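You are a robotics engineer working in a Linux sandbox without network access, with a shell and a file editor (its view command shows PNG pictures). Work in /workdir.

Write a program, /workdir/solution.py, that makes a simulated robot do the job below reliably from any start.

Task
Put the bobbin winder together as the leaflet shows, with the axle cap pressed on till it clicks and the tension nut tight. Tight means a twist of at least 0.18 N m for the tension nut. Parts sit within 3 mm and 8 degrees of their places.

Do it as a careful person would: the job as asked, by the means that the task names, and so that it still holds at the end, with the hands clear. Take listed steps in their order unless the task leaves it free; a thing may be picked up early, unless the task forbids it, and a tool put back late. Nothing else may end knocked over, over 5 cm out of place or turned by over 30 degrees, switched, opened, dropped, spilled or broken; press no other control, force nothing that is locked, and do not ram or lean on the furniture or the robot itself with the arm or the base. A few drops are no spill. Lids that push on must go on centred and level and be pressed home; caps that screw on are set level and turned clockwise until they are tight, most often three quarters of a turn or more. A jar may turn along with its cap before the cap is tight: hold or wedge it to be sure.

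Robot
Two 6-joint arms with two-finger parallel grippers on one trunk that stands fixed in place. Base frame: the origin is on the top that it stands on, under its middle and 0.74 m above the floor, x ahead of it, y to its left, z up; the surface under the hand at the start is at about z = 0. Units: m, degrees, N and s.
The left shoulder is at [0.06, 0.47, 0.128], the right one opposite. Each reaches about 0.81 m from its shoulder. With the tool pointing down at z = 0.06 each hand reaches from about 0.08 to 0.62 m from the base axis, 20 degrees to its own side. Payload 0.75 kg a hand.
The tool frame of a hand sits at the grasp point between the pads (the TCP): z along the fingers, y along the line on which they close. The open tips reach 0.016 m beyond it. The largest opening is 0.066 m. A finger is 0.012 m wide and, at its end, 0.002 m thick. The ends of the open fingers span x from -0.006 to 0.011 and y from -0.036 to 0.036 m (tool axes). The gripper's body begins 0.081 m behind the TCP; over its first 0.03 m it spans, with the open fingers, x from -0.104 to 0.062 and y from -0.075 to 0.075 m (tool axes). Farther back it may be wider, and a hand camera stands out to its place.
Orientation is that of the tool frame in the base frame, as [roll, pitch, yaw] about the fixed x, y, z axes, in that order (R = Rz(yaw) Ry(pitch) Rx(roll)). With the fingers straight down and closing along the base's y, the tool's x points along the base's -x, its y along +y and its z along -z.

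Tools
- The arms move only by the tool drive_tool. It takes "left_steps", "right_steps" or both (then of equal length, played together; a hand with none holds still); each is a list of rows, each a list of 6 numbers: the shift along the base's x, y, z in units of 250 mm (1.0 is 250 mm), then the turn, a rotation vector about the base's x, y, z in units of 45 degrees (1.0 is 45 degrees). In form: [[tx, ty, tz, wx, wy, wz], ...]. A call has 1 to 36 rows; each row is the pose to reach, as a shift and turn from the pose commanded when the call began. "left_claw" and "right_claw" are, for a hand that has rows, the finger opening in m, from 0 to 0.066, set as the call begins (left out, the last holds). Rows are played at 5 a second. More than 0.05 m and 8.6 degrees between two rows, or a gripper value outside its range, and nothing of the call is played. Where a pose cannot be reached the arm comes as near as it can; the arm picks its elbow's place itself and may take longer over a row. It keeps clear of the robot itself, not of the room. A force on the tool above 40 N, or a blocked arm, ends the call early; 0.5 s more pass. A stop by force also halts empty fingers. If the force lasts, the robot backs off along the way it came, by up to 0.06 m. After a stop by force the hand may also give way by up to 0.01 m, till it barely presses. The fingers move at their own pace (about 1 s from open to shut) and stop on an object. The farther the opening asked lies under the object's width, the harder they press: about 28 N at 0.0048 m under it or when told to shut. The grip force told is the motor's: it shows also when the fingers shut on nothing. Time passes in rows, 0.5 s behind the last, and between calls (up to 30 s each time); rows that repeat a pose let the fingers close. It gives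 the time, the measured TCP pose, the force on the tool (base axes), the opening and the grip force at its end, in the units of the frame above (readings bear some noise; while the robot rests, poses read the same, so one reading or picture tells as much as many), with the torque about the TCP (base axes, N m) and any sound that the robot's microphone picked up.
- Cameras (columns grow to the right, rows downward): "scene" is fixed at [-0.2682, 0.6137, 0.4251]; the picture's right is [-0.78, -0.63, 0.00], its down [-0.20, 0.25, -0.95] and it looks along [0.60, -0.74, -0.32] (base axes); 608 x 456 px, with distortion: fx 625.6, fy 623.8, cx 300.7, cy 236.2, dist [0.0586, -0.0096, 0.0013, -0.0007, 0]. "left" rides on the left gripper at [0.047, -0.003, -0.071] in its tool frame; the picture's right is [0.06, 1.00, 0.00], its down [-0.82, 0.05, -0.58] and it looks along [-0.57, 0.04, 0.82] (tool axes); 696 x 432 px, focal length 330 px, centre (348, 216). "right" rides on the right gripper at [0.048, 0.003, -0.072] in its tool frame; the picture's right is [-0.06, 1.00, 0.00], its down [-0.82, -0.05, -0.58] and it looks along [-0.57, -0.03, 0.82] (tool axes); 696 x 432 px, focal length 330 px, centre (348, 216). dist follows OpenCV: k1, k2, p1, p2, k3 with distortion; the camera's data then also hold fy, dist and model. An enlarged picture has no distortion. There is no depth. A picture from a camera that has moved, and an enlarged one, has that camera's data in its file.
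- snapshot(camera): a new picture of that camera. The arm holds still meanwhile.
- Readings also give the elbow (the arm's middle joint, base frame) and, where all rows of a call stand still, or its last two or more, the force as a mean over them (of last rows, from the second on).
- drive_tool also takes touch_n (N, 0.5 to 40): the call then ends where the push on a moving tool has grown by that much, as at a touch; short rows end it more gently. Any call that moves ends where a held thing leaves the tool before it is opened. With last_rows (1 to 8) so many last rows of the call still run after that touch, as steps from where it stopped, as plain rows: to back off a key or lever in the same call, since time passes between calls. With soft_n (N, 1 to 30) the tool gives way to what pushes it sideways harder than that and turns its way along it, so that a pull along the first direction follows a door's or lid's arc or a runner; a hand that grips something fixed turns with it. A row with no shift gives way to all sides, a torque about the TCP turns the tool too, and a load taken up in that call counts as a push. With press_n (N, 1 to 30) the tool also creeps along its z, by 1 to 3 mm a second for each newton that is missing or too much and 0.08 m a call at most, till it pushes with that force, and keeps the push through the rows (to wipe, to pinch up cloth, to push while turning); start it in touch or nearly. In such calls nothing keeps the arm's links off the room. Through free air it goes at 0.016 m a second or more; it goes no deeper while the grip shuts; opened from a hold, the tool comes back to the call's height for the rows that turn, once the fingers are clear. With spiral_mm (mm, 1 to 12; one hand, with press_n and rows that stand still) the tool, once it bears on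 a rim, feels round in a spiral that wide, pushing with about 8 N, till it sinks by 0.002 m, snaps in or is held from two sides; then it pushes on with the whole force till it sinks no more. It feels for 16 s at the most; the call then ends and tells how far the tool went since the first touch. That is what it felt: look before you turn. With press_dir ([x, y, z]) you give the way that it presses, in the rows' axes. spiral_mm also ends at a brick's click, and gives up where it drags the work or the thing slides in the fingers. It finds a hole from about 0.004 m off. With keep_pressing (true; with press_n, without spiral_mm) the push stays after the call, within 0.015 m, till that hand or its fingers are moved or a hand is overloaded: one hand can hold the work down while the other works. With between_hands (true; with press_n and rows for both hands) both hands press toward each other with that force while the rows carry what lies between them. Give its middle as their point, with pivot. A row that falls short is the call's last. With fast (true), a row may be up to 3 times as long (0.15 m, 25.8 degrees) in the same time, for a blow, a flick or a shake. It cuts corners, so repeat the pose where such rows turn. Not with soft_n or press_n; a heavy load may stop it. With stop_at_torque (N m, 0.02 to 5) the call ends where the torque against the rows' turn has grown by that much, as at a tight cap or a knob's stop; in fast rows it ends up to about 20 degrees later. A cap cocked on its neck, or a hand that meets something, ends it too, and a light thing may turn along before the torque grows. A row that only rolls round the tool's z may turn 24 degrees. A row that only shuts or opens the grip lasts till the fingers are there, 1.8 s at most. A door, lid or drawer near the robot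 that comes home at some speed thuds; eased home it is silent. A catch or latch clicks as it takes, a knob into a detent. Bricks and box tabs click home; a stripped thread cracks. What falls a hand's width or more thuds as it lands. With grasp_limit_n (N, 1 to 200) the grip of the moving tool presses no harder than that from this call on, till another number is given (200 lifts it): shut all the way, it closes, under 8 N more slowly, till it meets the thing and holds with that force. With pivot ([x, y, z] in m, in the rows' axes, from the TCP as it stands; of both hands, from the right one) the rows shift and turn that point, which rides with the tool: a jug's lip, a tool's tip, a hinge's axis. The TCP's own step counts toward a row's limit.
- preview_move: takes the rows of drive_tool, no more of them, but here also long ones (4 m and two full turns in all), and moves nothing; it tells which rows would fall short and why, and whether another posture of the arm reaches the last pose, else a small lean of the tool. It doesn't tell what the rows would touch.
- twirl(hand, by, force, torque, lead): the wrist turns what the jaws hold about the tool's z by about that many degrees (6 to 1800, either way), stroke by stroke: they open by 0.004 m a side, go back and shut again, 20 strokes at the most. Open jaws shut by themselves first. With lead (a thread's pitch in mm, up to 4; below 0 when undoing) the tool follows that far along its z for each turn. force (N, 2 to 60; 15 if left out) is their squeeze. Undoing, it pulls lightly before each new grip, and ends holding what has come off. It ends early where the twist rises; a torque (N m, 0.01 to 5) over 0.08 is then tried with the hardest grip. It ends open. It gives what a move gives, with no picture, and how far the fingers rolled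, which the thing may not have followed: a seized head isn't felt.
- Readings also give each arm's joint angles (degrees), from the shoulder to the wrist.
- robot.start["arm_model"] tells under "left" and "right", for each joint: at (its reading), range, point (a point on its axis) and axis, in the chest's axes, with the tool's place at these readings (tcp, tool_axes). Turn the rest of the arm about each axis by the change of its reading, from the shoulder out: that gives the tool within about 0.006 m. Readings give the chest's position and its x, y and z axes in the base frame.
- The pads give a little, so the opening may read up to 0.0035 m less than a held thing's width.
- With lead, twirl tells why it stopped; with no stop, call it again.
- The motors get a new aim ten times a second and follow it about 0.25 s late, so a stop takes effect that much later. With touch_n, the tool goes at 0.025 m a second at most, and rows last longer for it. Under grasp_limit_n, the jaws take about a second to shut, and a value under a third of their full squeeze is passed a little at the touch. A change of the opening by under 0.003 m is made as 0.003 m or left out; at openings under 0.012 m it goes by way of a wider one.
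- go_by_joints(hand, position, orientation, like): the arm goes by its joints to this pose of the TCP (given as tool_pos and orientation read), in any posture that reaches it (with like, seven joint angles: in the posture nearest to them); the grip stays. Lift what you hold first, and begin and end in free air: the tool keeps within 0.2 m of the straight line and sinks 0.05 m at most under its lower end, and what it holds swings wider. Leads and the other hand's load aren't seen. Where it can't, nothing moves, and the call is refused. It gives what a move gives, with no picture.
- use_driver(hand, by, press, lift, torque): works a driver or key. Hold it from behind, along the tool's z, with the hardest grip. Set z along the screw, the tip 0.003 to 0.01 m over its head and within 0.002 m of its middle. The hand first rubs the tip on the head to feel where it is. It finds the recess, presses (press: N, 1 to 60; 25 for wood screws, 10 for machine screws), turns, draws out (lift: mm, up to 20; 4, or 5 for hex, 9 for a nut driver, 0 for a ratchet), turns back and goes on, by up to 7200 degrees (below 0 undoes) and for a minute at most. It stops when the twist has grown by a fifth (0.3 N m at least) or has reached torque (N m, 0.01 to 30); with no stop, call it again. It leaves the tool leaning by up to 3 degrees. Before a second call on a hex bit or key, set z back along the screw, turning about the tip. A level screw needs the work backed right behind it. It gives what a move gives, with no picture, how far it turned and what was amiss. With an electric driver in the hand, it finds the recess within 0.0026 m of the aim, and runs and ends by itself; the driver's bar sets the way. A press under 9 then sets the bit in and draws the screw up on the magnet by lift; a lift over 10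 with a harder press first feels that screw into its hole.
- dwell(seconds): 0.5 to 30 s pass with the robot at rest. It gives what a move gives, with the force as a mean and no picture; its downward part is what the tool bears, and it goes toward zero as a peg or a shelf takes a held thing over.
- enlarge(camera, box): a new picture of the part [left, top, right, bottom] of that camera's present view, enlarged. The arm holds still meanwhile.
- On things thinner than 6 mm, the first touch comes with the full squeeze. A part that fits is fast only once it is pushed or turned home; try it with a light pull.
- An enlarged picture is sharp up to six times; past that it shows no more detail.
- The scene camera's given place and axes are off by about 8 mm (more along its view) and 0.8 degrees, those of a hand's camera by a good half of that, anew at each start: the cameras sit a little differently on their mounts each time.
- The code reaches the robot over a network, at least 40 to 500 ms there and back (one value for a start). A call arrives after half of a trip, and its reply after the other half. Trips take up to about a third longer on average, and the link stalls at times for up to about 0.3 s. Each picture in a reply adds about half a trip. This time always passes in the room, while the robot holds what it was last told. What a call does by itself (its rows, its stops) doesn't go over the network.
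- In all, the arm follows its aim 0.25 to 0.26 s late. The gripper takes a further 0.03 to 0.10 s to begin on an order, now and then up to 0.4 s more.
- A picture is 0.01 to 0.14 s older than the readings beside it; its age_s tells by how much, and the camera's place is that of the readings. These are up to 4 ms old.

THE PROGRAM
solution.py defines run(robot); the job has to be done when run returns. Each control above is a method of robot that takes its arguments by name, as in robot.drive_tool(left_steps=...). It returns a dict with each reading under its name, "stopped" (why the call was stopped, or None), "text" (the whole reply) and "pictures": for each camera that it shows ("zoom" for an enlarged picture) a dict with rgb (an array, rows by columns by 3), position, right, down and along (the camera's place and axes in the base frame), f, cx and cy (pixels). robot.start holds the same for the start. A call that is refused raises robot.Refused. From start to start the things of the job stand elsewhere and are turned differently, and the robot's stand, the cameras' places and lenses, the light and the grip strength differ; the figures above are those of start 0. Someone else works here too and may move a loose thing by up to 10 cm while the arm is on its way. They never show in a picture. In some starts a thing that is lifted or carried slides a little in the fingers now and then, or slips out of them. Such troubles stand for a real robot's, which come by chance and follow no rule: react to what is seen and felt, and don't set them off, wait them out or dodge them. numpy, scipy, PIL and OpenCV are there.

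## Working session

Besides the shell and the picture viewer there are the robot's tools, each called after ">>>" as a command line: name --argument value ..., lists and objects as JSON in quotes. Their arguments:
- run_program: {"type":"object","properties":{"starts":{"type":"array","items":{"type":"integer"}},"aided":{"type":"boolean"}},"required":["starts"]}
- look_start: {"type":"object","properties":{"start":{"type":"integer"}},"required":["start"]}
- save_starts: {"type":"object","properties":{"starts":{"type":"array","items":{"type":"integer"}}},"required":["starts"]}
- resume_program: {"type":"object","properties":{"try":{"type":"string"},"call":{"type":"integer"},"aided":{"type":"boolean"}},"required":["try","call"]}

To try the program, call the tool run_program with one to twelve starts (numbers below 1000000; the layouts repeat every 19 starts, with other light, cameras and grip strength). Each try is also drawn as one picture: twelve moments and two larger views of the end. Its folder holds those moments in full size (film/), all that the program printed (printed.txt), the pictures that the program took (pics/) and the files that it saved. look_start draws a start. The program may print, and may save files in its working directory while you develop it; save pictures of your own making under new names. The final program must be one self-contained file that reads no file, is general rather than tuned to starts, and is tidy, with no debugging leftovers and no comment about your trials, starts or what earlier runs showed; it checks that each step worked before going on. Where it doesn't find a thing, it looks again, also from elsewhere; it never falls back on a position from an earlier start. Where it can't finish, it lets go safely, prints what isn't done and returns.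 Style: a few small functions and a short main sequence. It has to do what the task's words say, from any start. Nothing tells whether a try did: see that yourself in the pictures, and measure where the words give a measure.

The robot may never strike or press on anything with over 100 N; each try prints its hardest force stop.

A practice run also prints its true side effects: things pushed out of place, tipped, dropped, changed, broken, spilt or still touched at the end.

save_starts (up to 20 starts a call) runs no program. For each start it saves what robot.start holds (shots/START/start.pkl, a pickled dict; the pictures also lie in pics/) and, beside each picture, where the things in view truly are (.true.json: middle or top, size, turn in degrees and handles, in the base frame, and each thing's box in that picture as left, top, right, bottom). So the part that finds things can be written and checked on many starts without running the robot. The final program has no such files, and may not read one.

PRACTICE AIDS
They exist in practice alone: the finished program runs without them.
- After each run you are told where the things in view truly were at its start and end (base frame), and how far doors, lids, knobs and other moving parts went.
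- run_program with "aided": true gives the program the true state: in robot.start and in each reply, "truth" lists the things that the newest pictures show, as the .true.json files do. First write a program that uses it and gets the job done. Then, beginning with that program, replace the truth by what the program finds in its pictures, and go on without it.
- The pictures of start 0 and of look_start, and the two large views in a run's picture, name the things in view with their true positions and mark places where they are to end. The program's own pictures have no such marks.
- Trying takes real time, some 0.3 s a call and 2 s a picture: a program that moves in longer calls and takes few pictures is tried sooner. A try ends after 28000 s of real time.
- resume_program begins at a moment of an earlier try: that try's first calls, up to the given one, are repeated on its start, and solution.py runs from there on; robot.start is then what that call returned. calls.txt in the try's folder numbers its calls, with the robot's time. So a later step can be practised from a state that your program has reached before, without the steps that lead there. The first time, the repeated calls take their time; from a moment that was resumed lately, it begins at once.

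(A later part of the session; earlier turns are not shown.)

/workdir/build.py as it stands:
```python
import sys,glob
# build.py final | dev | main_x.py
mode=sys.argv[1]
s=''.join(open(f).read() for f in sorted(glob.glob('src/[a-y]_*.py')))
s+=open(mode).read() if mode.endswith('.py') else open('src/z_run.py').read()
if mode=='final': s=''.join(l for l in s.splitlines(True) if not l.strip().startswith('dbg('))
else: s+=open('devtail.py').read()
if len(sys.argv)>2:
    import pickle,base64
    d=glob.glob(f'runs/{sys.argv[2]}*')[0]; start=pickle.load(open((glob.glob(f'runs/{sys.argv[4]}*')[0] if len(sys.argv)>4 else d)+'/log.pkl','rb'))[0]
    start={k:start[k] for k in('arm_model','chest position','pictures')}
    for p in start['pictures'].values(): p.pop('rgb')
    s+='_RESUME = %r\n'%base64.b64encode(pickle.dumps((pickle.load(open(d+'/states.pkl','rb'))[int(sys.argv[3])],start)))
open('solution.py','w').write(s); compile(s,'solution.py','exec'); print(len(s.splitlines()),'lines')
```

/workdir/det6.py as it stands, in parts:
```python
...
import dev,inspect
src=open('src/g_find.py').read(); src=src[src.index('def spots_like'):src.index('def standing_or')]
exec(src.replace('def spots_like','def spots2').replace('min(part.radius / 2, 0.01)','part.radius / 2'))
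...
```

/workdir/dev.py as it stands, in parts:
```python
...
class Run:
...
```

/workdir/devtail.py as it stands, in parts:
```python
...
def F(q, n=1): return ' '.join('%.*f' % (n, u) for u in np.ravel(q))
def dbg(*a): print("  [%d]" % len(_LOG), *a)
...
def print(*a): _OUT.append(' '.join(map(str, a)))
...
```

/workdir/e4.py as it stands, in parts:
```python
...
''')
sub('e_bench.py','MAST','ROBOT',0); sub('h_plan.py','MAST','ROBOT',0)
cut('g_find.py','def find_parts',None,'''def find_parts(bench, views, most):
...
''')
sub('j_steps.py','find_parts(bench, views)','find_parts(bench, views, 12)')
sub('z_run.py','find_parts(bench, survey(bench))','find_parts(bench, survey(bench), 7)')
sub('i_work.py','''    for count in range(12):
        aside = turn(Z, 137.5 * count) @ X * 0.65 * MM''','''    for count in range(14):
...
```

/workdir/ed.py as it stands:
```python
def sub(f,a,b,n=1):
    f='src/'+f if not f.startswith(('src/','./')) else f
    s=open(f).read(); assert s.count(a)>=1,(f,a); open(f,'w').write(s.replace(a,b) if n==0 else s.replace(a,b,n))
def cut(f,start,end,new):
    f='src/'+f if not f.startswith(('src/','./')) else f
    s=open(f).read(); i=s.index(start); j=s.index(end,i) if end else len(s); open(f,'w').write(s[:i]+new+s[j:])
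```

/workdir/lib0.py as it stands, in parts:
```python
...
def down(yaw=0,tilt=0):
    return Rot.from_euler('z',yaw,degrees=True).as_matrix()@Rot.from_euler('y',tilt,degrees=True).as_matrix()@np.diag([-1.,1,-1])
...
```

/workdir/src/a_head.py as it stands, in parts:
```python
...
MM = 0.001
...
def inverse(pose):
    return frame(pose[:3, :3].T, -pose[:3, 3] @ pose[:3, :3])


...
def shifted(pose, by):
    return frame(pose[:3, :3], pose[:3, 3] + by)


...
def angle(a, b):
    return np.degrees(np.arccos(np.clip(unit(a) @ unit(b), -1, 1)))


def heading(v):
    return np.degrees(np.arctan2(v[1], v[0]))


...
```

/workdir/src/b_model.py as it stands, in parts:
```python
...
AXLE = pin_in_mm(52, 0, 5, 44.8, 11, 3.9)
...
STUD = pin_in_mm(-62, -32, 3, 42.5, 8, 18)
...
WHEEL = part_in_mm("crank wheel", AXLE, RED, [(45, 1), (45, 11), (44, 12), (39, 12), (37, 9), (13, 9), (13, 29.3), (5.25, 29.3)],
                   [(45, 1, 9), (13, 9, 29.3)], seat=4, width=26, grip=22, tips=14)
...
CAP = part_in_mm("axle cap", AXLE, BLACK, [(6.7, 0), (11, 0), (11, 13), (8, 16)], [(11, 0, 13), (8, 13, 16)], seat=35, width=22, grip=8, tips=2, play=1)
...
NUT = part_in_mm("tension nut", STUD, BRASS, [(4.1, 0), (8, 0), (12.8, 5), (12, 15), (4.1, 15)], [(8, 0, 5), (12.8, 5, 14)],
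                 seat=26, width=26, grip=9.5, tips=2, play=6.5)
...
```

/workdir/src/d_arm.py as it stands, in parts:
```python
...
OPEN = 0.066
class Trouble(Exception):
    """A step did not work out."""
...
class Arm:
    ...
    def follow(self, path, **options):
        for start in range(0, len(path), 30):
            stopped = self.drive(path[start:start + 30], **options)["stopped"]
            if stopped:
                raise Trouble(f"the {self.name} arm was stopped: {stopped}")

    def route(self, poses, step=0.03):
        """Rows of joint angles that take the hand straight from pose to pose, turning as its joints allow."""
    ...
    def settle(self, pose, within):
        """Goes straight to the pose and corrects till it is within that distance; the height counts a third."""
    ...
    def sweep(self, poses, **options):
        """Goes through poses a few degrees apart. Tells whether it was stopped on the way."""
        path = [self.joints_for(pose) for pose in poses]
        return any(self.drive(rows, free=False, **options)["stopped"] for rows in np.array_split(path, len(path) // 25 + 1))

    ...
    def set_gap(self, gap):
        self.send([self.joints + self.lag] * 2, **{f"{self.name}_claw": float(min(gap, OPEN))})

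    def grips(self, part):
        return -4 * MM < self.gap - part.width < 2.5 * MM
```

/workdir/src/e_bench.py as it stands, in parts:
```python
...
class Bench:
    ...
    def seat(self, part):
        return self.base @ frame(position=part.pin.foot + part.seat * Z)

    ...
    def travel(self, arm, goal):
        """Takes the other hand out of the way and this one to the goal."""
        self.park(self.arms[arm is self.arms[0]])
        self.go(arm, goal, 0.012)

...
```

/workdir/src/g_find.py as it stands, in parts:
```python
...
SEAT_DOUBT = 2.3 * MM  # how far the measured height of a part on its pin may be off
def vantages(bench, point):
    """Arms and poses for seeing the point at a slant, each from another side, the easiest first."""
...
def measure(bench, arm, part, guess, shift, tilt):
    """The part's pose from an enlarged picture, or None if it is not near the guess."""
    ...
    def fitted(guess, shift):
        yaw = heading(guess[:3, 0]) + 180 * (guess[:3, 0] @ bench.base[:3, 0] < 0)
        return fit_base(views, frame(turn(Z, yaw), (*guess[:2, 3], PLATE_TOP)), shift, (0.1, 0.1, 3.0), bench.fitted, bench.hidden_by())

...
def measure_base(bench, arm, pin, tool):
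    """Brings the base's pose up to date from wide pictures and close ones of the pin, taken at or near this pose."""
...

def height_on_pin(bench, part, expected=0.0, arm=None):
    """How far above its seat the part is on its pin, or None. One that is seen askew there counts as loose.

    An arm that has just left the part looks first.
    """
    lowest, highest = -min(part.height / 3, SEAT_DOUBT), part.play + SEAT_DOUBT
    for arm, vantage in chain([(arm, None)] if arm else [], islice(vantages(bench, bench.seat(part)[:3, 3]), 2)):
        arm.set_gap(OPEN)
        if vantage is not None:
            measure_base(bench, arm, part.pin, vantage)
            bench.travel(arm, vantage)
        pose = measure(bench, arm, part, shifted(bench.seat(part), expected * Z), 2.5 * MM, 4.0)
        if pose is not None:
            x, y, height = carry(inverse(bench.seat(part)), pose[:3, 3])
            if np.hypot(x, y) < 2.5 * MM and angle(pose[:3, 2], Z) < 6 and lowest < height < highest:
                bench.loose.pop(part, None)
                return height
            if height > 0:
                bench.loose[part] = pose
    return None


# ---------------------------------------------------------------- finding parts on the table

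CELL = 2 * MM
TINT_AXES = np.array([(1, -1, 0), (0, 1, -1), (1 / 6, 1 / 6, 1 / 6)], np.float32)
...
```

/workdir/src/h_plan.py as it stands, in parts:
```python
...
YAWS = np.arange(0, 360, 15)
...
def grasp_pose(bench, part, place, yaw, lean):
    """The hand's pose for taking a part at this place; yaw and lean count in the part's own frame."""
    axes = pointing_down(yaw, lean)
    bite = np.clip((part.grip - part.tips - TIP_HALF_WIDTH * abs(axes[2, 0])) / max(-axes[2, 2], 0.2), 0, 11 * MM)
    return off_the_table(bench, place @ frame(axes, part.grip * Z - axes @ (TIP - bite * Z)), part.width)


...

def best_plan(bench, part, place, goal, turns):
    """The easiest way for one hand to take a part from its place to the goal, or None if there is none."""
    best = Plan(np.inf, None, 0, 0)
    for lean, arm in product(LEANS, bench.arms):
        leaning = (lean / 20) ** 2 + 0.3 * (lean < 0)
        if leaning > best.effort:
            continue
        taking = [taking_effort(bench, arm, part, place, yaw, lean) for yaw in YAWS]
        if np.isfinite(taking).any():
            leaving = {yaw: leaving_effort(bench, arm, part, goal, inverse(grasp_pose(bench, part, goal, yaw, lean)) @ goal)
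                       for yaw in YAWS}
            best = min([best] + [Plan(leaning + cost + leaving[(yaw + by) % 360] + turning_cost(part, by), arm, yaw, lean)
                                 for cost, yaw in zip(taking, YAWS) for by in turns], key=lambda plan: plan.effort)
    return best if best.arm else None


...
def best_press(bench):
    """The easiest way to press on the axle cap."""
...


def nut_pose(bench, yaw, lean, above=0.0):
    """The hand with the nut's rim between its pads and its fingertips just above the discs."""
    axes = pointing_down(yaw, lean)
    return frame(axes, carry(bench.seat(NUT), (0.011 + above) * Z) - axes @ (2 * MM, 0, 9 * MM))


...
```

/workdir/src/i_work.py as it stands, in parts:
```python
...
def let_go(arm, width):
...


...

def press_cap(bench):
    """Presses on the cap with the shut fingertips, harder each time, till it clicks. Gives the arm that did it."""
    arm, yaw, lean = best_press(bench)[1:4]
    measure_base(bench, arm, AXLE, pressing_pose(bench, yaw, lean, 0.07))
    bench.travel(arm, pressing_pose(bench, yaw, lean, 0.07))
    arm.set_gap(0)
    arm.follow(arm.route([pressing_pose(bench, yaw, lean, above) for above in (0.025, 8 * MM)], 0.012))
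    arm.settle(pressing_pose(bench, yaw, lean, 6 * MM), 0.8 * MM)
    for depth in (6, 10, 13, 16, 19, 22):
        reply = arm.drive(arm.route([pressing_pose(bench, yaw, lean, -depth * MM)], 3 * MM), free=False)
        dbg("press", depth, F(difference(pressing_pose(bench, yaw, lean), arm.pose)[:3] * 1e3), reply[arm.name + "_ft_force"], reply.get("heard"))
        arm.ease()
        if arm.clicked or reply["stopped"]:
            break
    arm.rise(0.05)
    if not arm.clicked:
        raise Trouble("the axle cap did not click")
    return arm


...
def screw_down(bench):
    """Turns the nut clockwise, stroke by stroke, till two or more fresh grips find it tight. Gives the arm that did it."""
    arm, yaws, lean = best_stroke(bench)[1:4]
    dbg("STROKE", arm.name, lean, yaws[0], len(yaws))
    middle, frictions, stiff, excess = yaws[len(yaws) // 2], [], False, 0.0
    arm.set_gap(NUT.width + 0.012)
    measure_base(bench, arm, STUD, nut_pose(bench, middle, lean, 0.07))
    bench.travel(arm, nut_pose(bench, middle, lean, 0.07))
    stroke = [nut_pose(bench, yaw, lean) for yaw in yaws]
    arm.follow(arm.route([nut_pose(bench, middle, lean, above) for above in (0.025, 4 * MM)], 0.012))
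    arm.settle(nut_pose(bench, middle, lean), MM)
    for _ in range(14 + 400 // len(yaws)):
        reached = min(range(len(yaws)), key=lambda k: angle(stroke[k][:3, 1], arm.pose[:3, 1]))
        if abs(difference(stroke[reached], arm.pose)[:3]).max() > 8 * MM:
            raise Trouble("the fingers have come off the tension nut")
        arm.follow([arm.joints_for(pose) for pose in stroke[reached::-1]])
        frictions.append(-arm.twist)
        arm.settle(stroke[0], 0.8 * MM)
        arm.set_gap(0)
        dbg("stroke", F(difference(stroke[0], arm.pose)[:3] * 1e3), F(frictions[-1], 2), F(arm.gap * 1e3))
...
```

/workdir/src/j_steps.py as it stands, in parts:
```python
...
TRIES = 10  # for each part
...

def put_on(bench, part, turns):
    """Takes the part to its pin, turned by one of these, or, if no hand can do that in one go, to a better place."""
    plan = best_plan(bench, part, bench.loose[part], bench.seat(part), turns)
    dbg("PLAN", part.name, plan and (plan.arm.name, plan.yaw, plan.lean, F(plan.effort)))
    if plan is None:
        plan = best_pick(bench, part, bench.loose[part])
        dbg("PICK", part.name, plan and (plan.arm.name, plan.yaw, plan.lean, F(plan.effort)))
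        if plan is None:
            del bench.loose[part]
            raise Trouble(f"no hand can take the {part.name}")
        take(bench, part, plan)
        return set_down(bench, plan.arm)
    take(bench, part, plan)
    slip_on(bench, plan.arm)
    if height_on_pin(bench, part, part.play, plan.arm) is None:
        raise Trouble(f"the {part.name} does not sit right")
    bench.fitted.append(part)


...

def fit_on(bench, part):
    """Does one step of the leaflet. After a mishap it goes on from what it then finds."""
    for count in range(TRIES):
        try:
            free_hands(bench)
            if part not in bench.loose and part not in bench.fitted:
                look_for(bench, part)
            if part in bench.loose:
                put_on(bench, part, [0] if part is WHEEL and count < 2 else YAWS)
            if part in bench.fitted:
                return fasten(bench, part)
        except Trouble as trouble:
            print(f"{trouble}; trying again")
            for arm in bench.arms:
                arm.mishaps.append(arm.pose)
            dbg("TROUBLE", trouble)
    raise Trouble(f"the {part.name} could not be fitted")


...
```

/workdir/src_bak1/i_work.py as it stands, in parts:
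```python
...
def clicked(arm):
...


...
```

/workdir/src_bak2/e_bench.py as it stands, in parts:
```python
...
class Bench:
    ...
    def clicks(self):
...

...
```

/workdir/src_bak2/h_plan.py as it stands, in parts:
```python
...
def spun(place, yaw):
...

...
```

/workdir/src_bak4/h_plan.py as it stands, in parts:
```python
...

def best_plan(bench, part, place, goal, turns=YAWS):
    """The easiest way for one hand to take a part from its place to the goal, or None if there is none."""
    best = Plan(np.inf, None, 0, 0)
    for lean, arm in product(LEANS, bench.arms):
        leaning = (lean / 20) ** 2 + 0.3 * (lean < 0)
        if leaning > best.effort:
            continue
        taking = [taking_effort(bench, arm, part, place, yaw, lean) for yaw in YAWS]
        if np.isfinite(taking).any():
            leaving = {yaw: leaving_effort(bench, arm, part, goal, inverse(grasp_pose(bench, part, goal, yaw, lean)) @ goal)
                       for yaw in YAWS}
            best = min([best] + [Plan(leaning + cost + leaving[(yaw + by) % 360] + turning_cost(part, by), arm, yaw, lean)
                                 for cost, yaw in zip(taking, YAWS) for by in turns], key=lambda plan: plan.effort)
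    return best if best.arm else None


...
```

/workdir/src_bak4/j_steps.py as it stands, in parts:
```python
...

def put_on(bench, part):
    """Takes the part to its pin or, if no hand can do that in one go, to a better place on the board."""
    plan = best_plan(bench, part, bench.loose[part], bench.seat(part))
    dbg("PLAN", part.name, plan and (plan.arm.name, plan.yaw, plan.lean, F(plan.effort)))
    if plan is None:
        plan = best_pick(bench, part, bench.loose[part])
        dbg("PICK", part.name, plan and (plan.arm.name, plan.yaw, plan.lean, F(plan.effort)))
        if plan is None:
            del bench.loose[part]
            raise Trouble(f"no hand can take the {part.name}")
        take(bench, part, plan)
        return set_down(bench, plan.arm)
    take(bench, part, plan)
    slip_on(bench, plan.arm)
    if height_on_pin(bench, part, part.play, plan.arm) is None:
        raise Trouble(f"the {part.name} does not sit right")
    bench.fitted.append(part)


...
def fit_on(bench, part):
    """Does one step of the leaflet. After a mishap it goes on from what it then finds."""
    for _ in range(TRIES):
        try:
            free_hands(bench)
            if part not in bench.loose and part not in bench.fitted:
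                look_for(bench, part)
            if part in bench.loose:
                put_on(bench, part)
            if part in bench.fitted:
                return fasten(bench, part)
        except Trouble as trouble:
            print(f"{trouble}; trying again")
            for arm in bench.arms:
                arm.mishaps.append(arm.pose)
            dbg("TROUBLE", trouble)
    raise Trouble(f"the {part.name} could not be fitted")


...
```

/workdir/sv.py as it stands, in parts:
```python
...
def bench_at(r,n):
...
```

View /workdir/v/a.png

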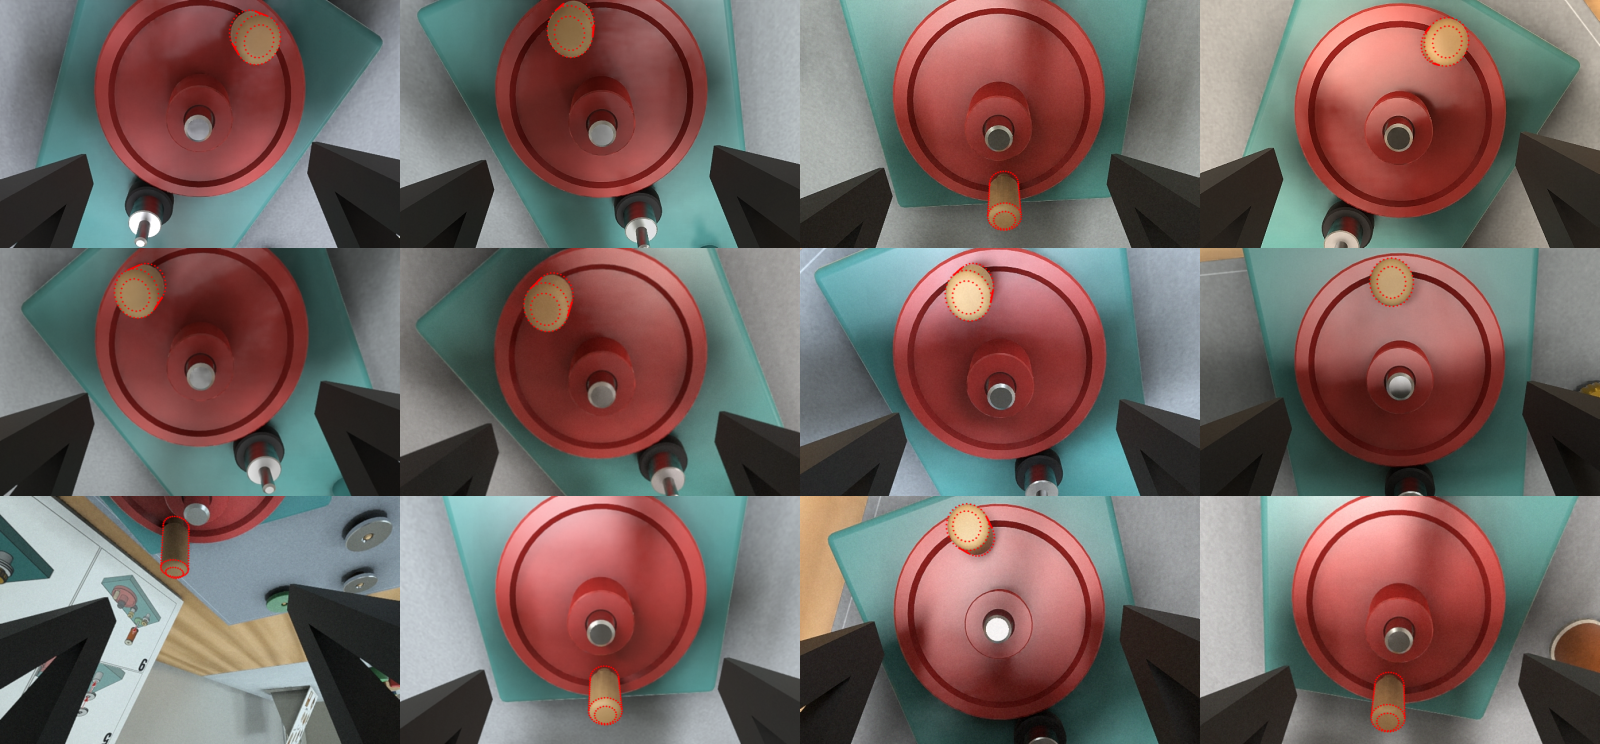

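```bash
cd /workdir && python3 - <<'EOF'
from ed import *
cut('g_find.py','def height_on_pin','\n\n# ---------------------------------------------------------------- finding parts on the table','''def place_on_pin(bench, part, expected=0.0, arm=None):
    """The part's pose on its pin, counted from its seat, or None. One that is seen askew there counts as loose.

    An arm that has just left the part looks first.
    """
    lowest, highest = -min(part.height / 3, SEAT_DOUBT), part.play + SEAT_DOUBT
    for arm, vantage in chain([(arm, None)] if arm else [], islice(vantages(bench, bench.seat(part)[:3, 3]), 2)):
        arm.set_gap(OPEN)
        if vantage is not None:
            measure_base(bench, arm, part.pin, vantage)
            bench.travel(arm, vantage)
        pose = measure(bench, arm, part, shifted(bench.seat(part), expected * Z), 2.5 * MM, 4.0)
        if pose is not None:
            place = inverse(bench.seat(part)) @ pose
            x, y, height = place[:3, 3]
            if np.hypot(x, y) < 2.5 * MM and angle(place[:3, 2], Z) < 6 and lowest < height < highest:
                bench.loose.pop(part, None)
                return place
            if height > 0:
                bench.loose[part] = pose
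    return None
''')
sub('j_steps.py','height_on_pin','place_on_pin',0)
cut('j_steps.py','''    if place_on_pin(bench, part, part.play, plan.arm) is None:''','def fit_on','''    place = place_on_pin(bench, part, part.play, plan.arm)
    if place is None:
        raise Trouble(f"the {part.name} does not sit right")
    bench.fitted.append(part)
    if part is WHEEL:
        aim_handle(bench, place)


def aim_handle(bench, place):
    """Turns the wheel on its axle till its handle points the way that the leaflet shows, if a hand can do that."""
    for _ in range(3):
        astray = heading(place[:3, 0])
        dbg("HANDLE", F(astray))
        plan = abs(astray) > 5 and best_plan(bench, WHEEL, spun(bench.seat(WHEEL), astray), bench.seat(WHEEL), [0])
        if not plan:
            break
        turn_wheel(bench, plan, astray)
        place = place_on_pin(bench, WHEEL, 0.0, plan.arm)
        if place is None:
            bench.fitted.remove(WHEEL)
            raise Trouble("the crank wheel does not sit right")
    if abs(heading(place[:3, 0])) > 8:
        print("The crank handle points another way than in the leaflet.")


def fasten(bench, part):
    """Presses the cap home unless it has clicked already, and screws the nut down."""
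    if part is NUT or part is CAP and not bench.clicked():
        place = place_on_pin(bench, part, 0.0, screw_down(bench) if part is NUT else press_cap(bench))
        if place is None:
            bench.fitted.remove(part)
        if place is None or place[2, 3] > SEAT_DOUBT:
            raise Trouble(f"the {part.name} is not right down")


''')
cut('i_work.py','def press_cap','    for depth in','''def come_down(bench, arm, pin, gap, pose):
    """Measures the base from above and brings the empty hand down to a pose by this pin, which pose() gives."""
    arm.set_gap(OPEN)
    measure_base(bench, arm, pin, shifted(pose(), 0.07 * Z))
    bench.travel(arm, shifted(pose(), 0.07 * Z))
    arm.set_gap(gap)
    arm.follow(arm.route([shifted(pose(), above * Z) for above in (0.02, 3 * MM)], 0.012))
    arm.settle(pose(), 0.9 * MM)


def turn_wheel(bench, plan, astray):
    """Takes the wheel on its axle by the hub and turns it back by the angle that it is astray."""
    def grasp(yaw=astray):
        return grasp_pose(bench, WHEEL, spun(bench.seat(WHEEL), yaw), plan.yaw, plan.lean)

    come_down(bench, plan.arm, AXLE, WHEEL.width + plan.spare, grasp)
    plan.arm.set_gap(0)
    if plan.arm.grips(WHEEL):
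        plan.arm.sweep([grasp(yaw) for yaw in np.linspace(astray, 0, 4 + int(abs(astray) / 4))])
    let_go(plan.arm, WHEEL.width)


def press_cap(bench):
    """Presses on the cap with the shut fingertips, harder each time, till it clicks. Gives the arm that did it."""
    arm, yaw, lean = best_press(bench)[1:4]
    come_down(bench, arm, AXLE, 0, partial(pressing_pose, bench, yaw, lean, 6 * MM))
''')
cut('i_work.py','''    arm.set_gap(NUT.width + 0.012)
    measure_base''','    for _ in range(14 + 400','''    come_down(bench, arm, STUD, NUT.width + 0.012, partial(nut_pose, bench, middle, lean))
    stroke = [nut_pose(bench, yaw, lean) for yaw in yaws]
''')
sub('h_plan.py','def nut_pose(bench, yaw, lean, above=0.0):','def nut_pose(bench, yaw, lean):')
sub('h_plan.py','(0.011 + above) * Z','0.011 * Z')
EOF
cat > t20.py <<'EOF'
from sv import *
import time
for name in sorted(glob.glob('runs/038_*')):
    r=Run(name); L=open(r.dir+'/dbg.txt').read().splitlines(); n=int(next(l for l in L if 'PLAN axle' in l).split()[0][1:-1]); b=bench_at(r,n); o=name[9:]
    for e in(-42,-16,-6,6,16,90):
        p=best_plan(b,WHEEL,spun(b.seat(WHEEL),e),b.seat(WHEEL),[0]); o+=' | '+(f'{p.arm.name[0]} {p.yaw} {p.lean} {p.effort:.1f}' if p else 'none')
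    print(o)
EOF
python3 t20.py
```

```text
start102 | r 195 0 0.0 | r 165 0 0.0 | r 150 0 0.0 | r 150 0 0.0 | r 150 0 0.0 | r 15 0 0.1
start103 | l 210 12 1.3 | l 210 12 1.2 | l 195 12 1.2 | l 195 12 1.2 | l 195 12 1.2 | l 165 24 2.1
start104 | l 345 0 0.0 | l 345 0 0.1 | l 345 0 0.1 | l 345 0 0.1 | l 210 0 0.1 | l 195 0 0.0
start105 | l 0 0 0.0 | l 345 0 0.0 | l 345 0 0.0 | l 345 0 0.1 | l 345 0 0.1 | r 0 0 0.0
start106 | r 210 0 0.0 | r 180 0 0.0 | r 165 0 0.0 | l 15 0 0.0 | l 0 0 0.0 | l 345 0 0.1
start107 | l 165 0 0.0 | l 150 0 0.0 | l 150 0 0.0 | l 150 0 0.0 | l 150 0 0.1 | l 15 0 0.0
start108 | r 195 12 0.5 | r 195 12 0.5 | r 195 12 0.5 | r 180 12 0.5 | r 180 12 0.5 | r 135 12 0.6
start109 | l 210 0 0.1 | l 210 0 0.1 | l 210 0 0.0 | l 210 0 0.0 | l 210 0 0.0 | l 150 0 0.0
start110 | l 165 0 0.0 | l 150 0 0.0 | l 150 0 0.0 | l 150 0 0.1 | l 150 0 0.1 | l 15 0 0.1
start111 | r 150 0 0.1 | r 15 0 0.1 | r 15 0 0.1 | r 15 0 0.1 | r 15 0 0.0 | r 345 0 0.0
start112 | r 195 0 0.0 | r 165 0 0.0 | r 150 0 0.0 | r 150 0 0.0 | r 150 0 0.0 | r 15 0 0.1
start116 | r 345 0 0.1 | r 210 0 0.1 | r 210 0 0.1 | r 210 0 0.0 | r 210 0 0.0 | r 150 0 0.0
```

```bash
cd /workdir && python3 - <<'EOF'
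from ed import *
cut('j_steps.py','def aim_handle','        if place is None:\n            bench.fitted.remove(WHEEL)','''def aim_handle(bench, place):
    """Turns the wheel on its axle, by up to 60 degrees a grip, till its handle points as in the leaflet."""
    for _ in range(5):
        astray = heading(place[:3, 0])
        dbg("HANDLE", F(astray))
        yaws = np.linspace(astray, astray - np.clip(astray, -60, 60), 12)
        if abs(astray) <= 5 or not (arm := turn_wheel(bench, yaws)):
            break
        place = place_on_pin(bench, WHEEL, 0.0, arm)
''')
cut('i_work.py','def turn_wheel','def press_cap','''def turn_wheel(bench, yaws):
    """Takes the wheel on its axle by the hub and turns it through these yaws. Gives the arm that did it, if one can."""
    def grasp(yaw):
        return grasp_pose(bench, WHEEL, spun(bench.seat(WHEEL), yaw), plan.yaw, plan.lean)

    plan = best_plan(bench, WHEEL, spun(bench.seat(WHEEL), yaws[0]), spun(bench.seat(WHEEL), yaws[-1]), turns=[0])
    if plan is None:
        return None
    come_down(bench, plan.arm, AXLE, WHEEL.width + plan.spare, partial(grasp, yaws[0]))
    plan.arm.set_gap(0)
    if plan.arm.grips(WHEEL):
        plan.arm.sweep(map(grasp, yaws))
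    let_go(plan.arm, WHEEL.width)
    return plan.arm


''')
sub('h_plan.py','def best_plan(bench, part, place, goal, turns):','def best_plan(bench, part, place, goal, turns=YAWS):')
sub('h_plan.py','"""The easiest way for one hand to take a part from its place to the goal, or None if there is none."""','"""The easiest way for one hand to take a part from its place to the goal, turned by one of the turns, or None."""')
sub('j_steps.py','def put_on(bench, part, turns):','def put_on(bench, part):')
sub('j_steps.py','to its pin, turned by one of these, or, if','to its pin or, if')
sub('j_steps.py','bench.seat(part), turns)','bench.seat(part))')
sub('j_steps.py','put_on(bench, part, [0] if part is WHEEL and count < 2 else YAWS)','put_on(bench, part)')
sub('j_steps.py','for count in range(TRIES)','for _ in range(TRIES)')
EOF
python3 build.py dev; python3 -c "print([(s,s%19) for s in (113,114,115,117,118,119,120,121,122,123,124,125,126,127,128)])"
```

```text
1786 lines
[(113, 18), (114, 0), (115, 1), (117, 3), (118, 4), (119, 5), (120, 6), (121, 7), (122, 8), (123, 9), (124, 10), (125, 11), (126, 12), (127, 13), (128, 14)]
```

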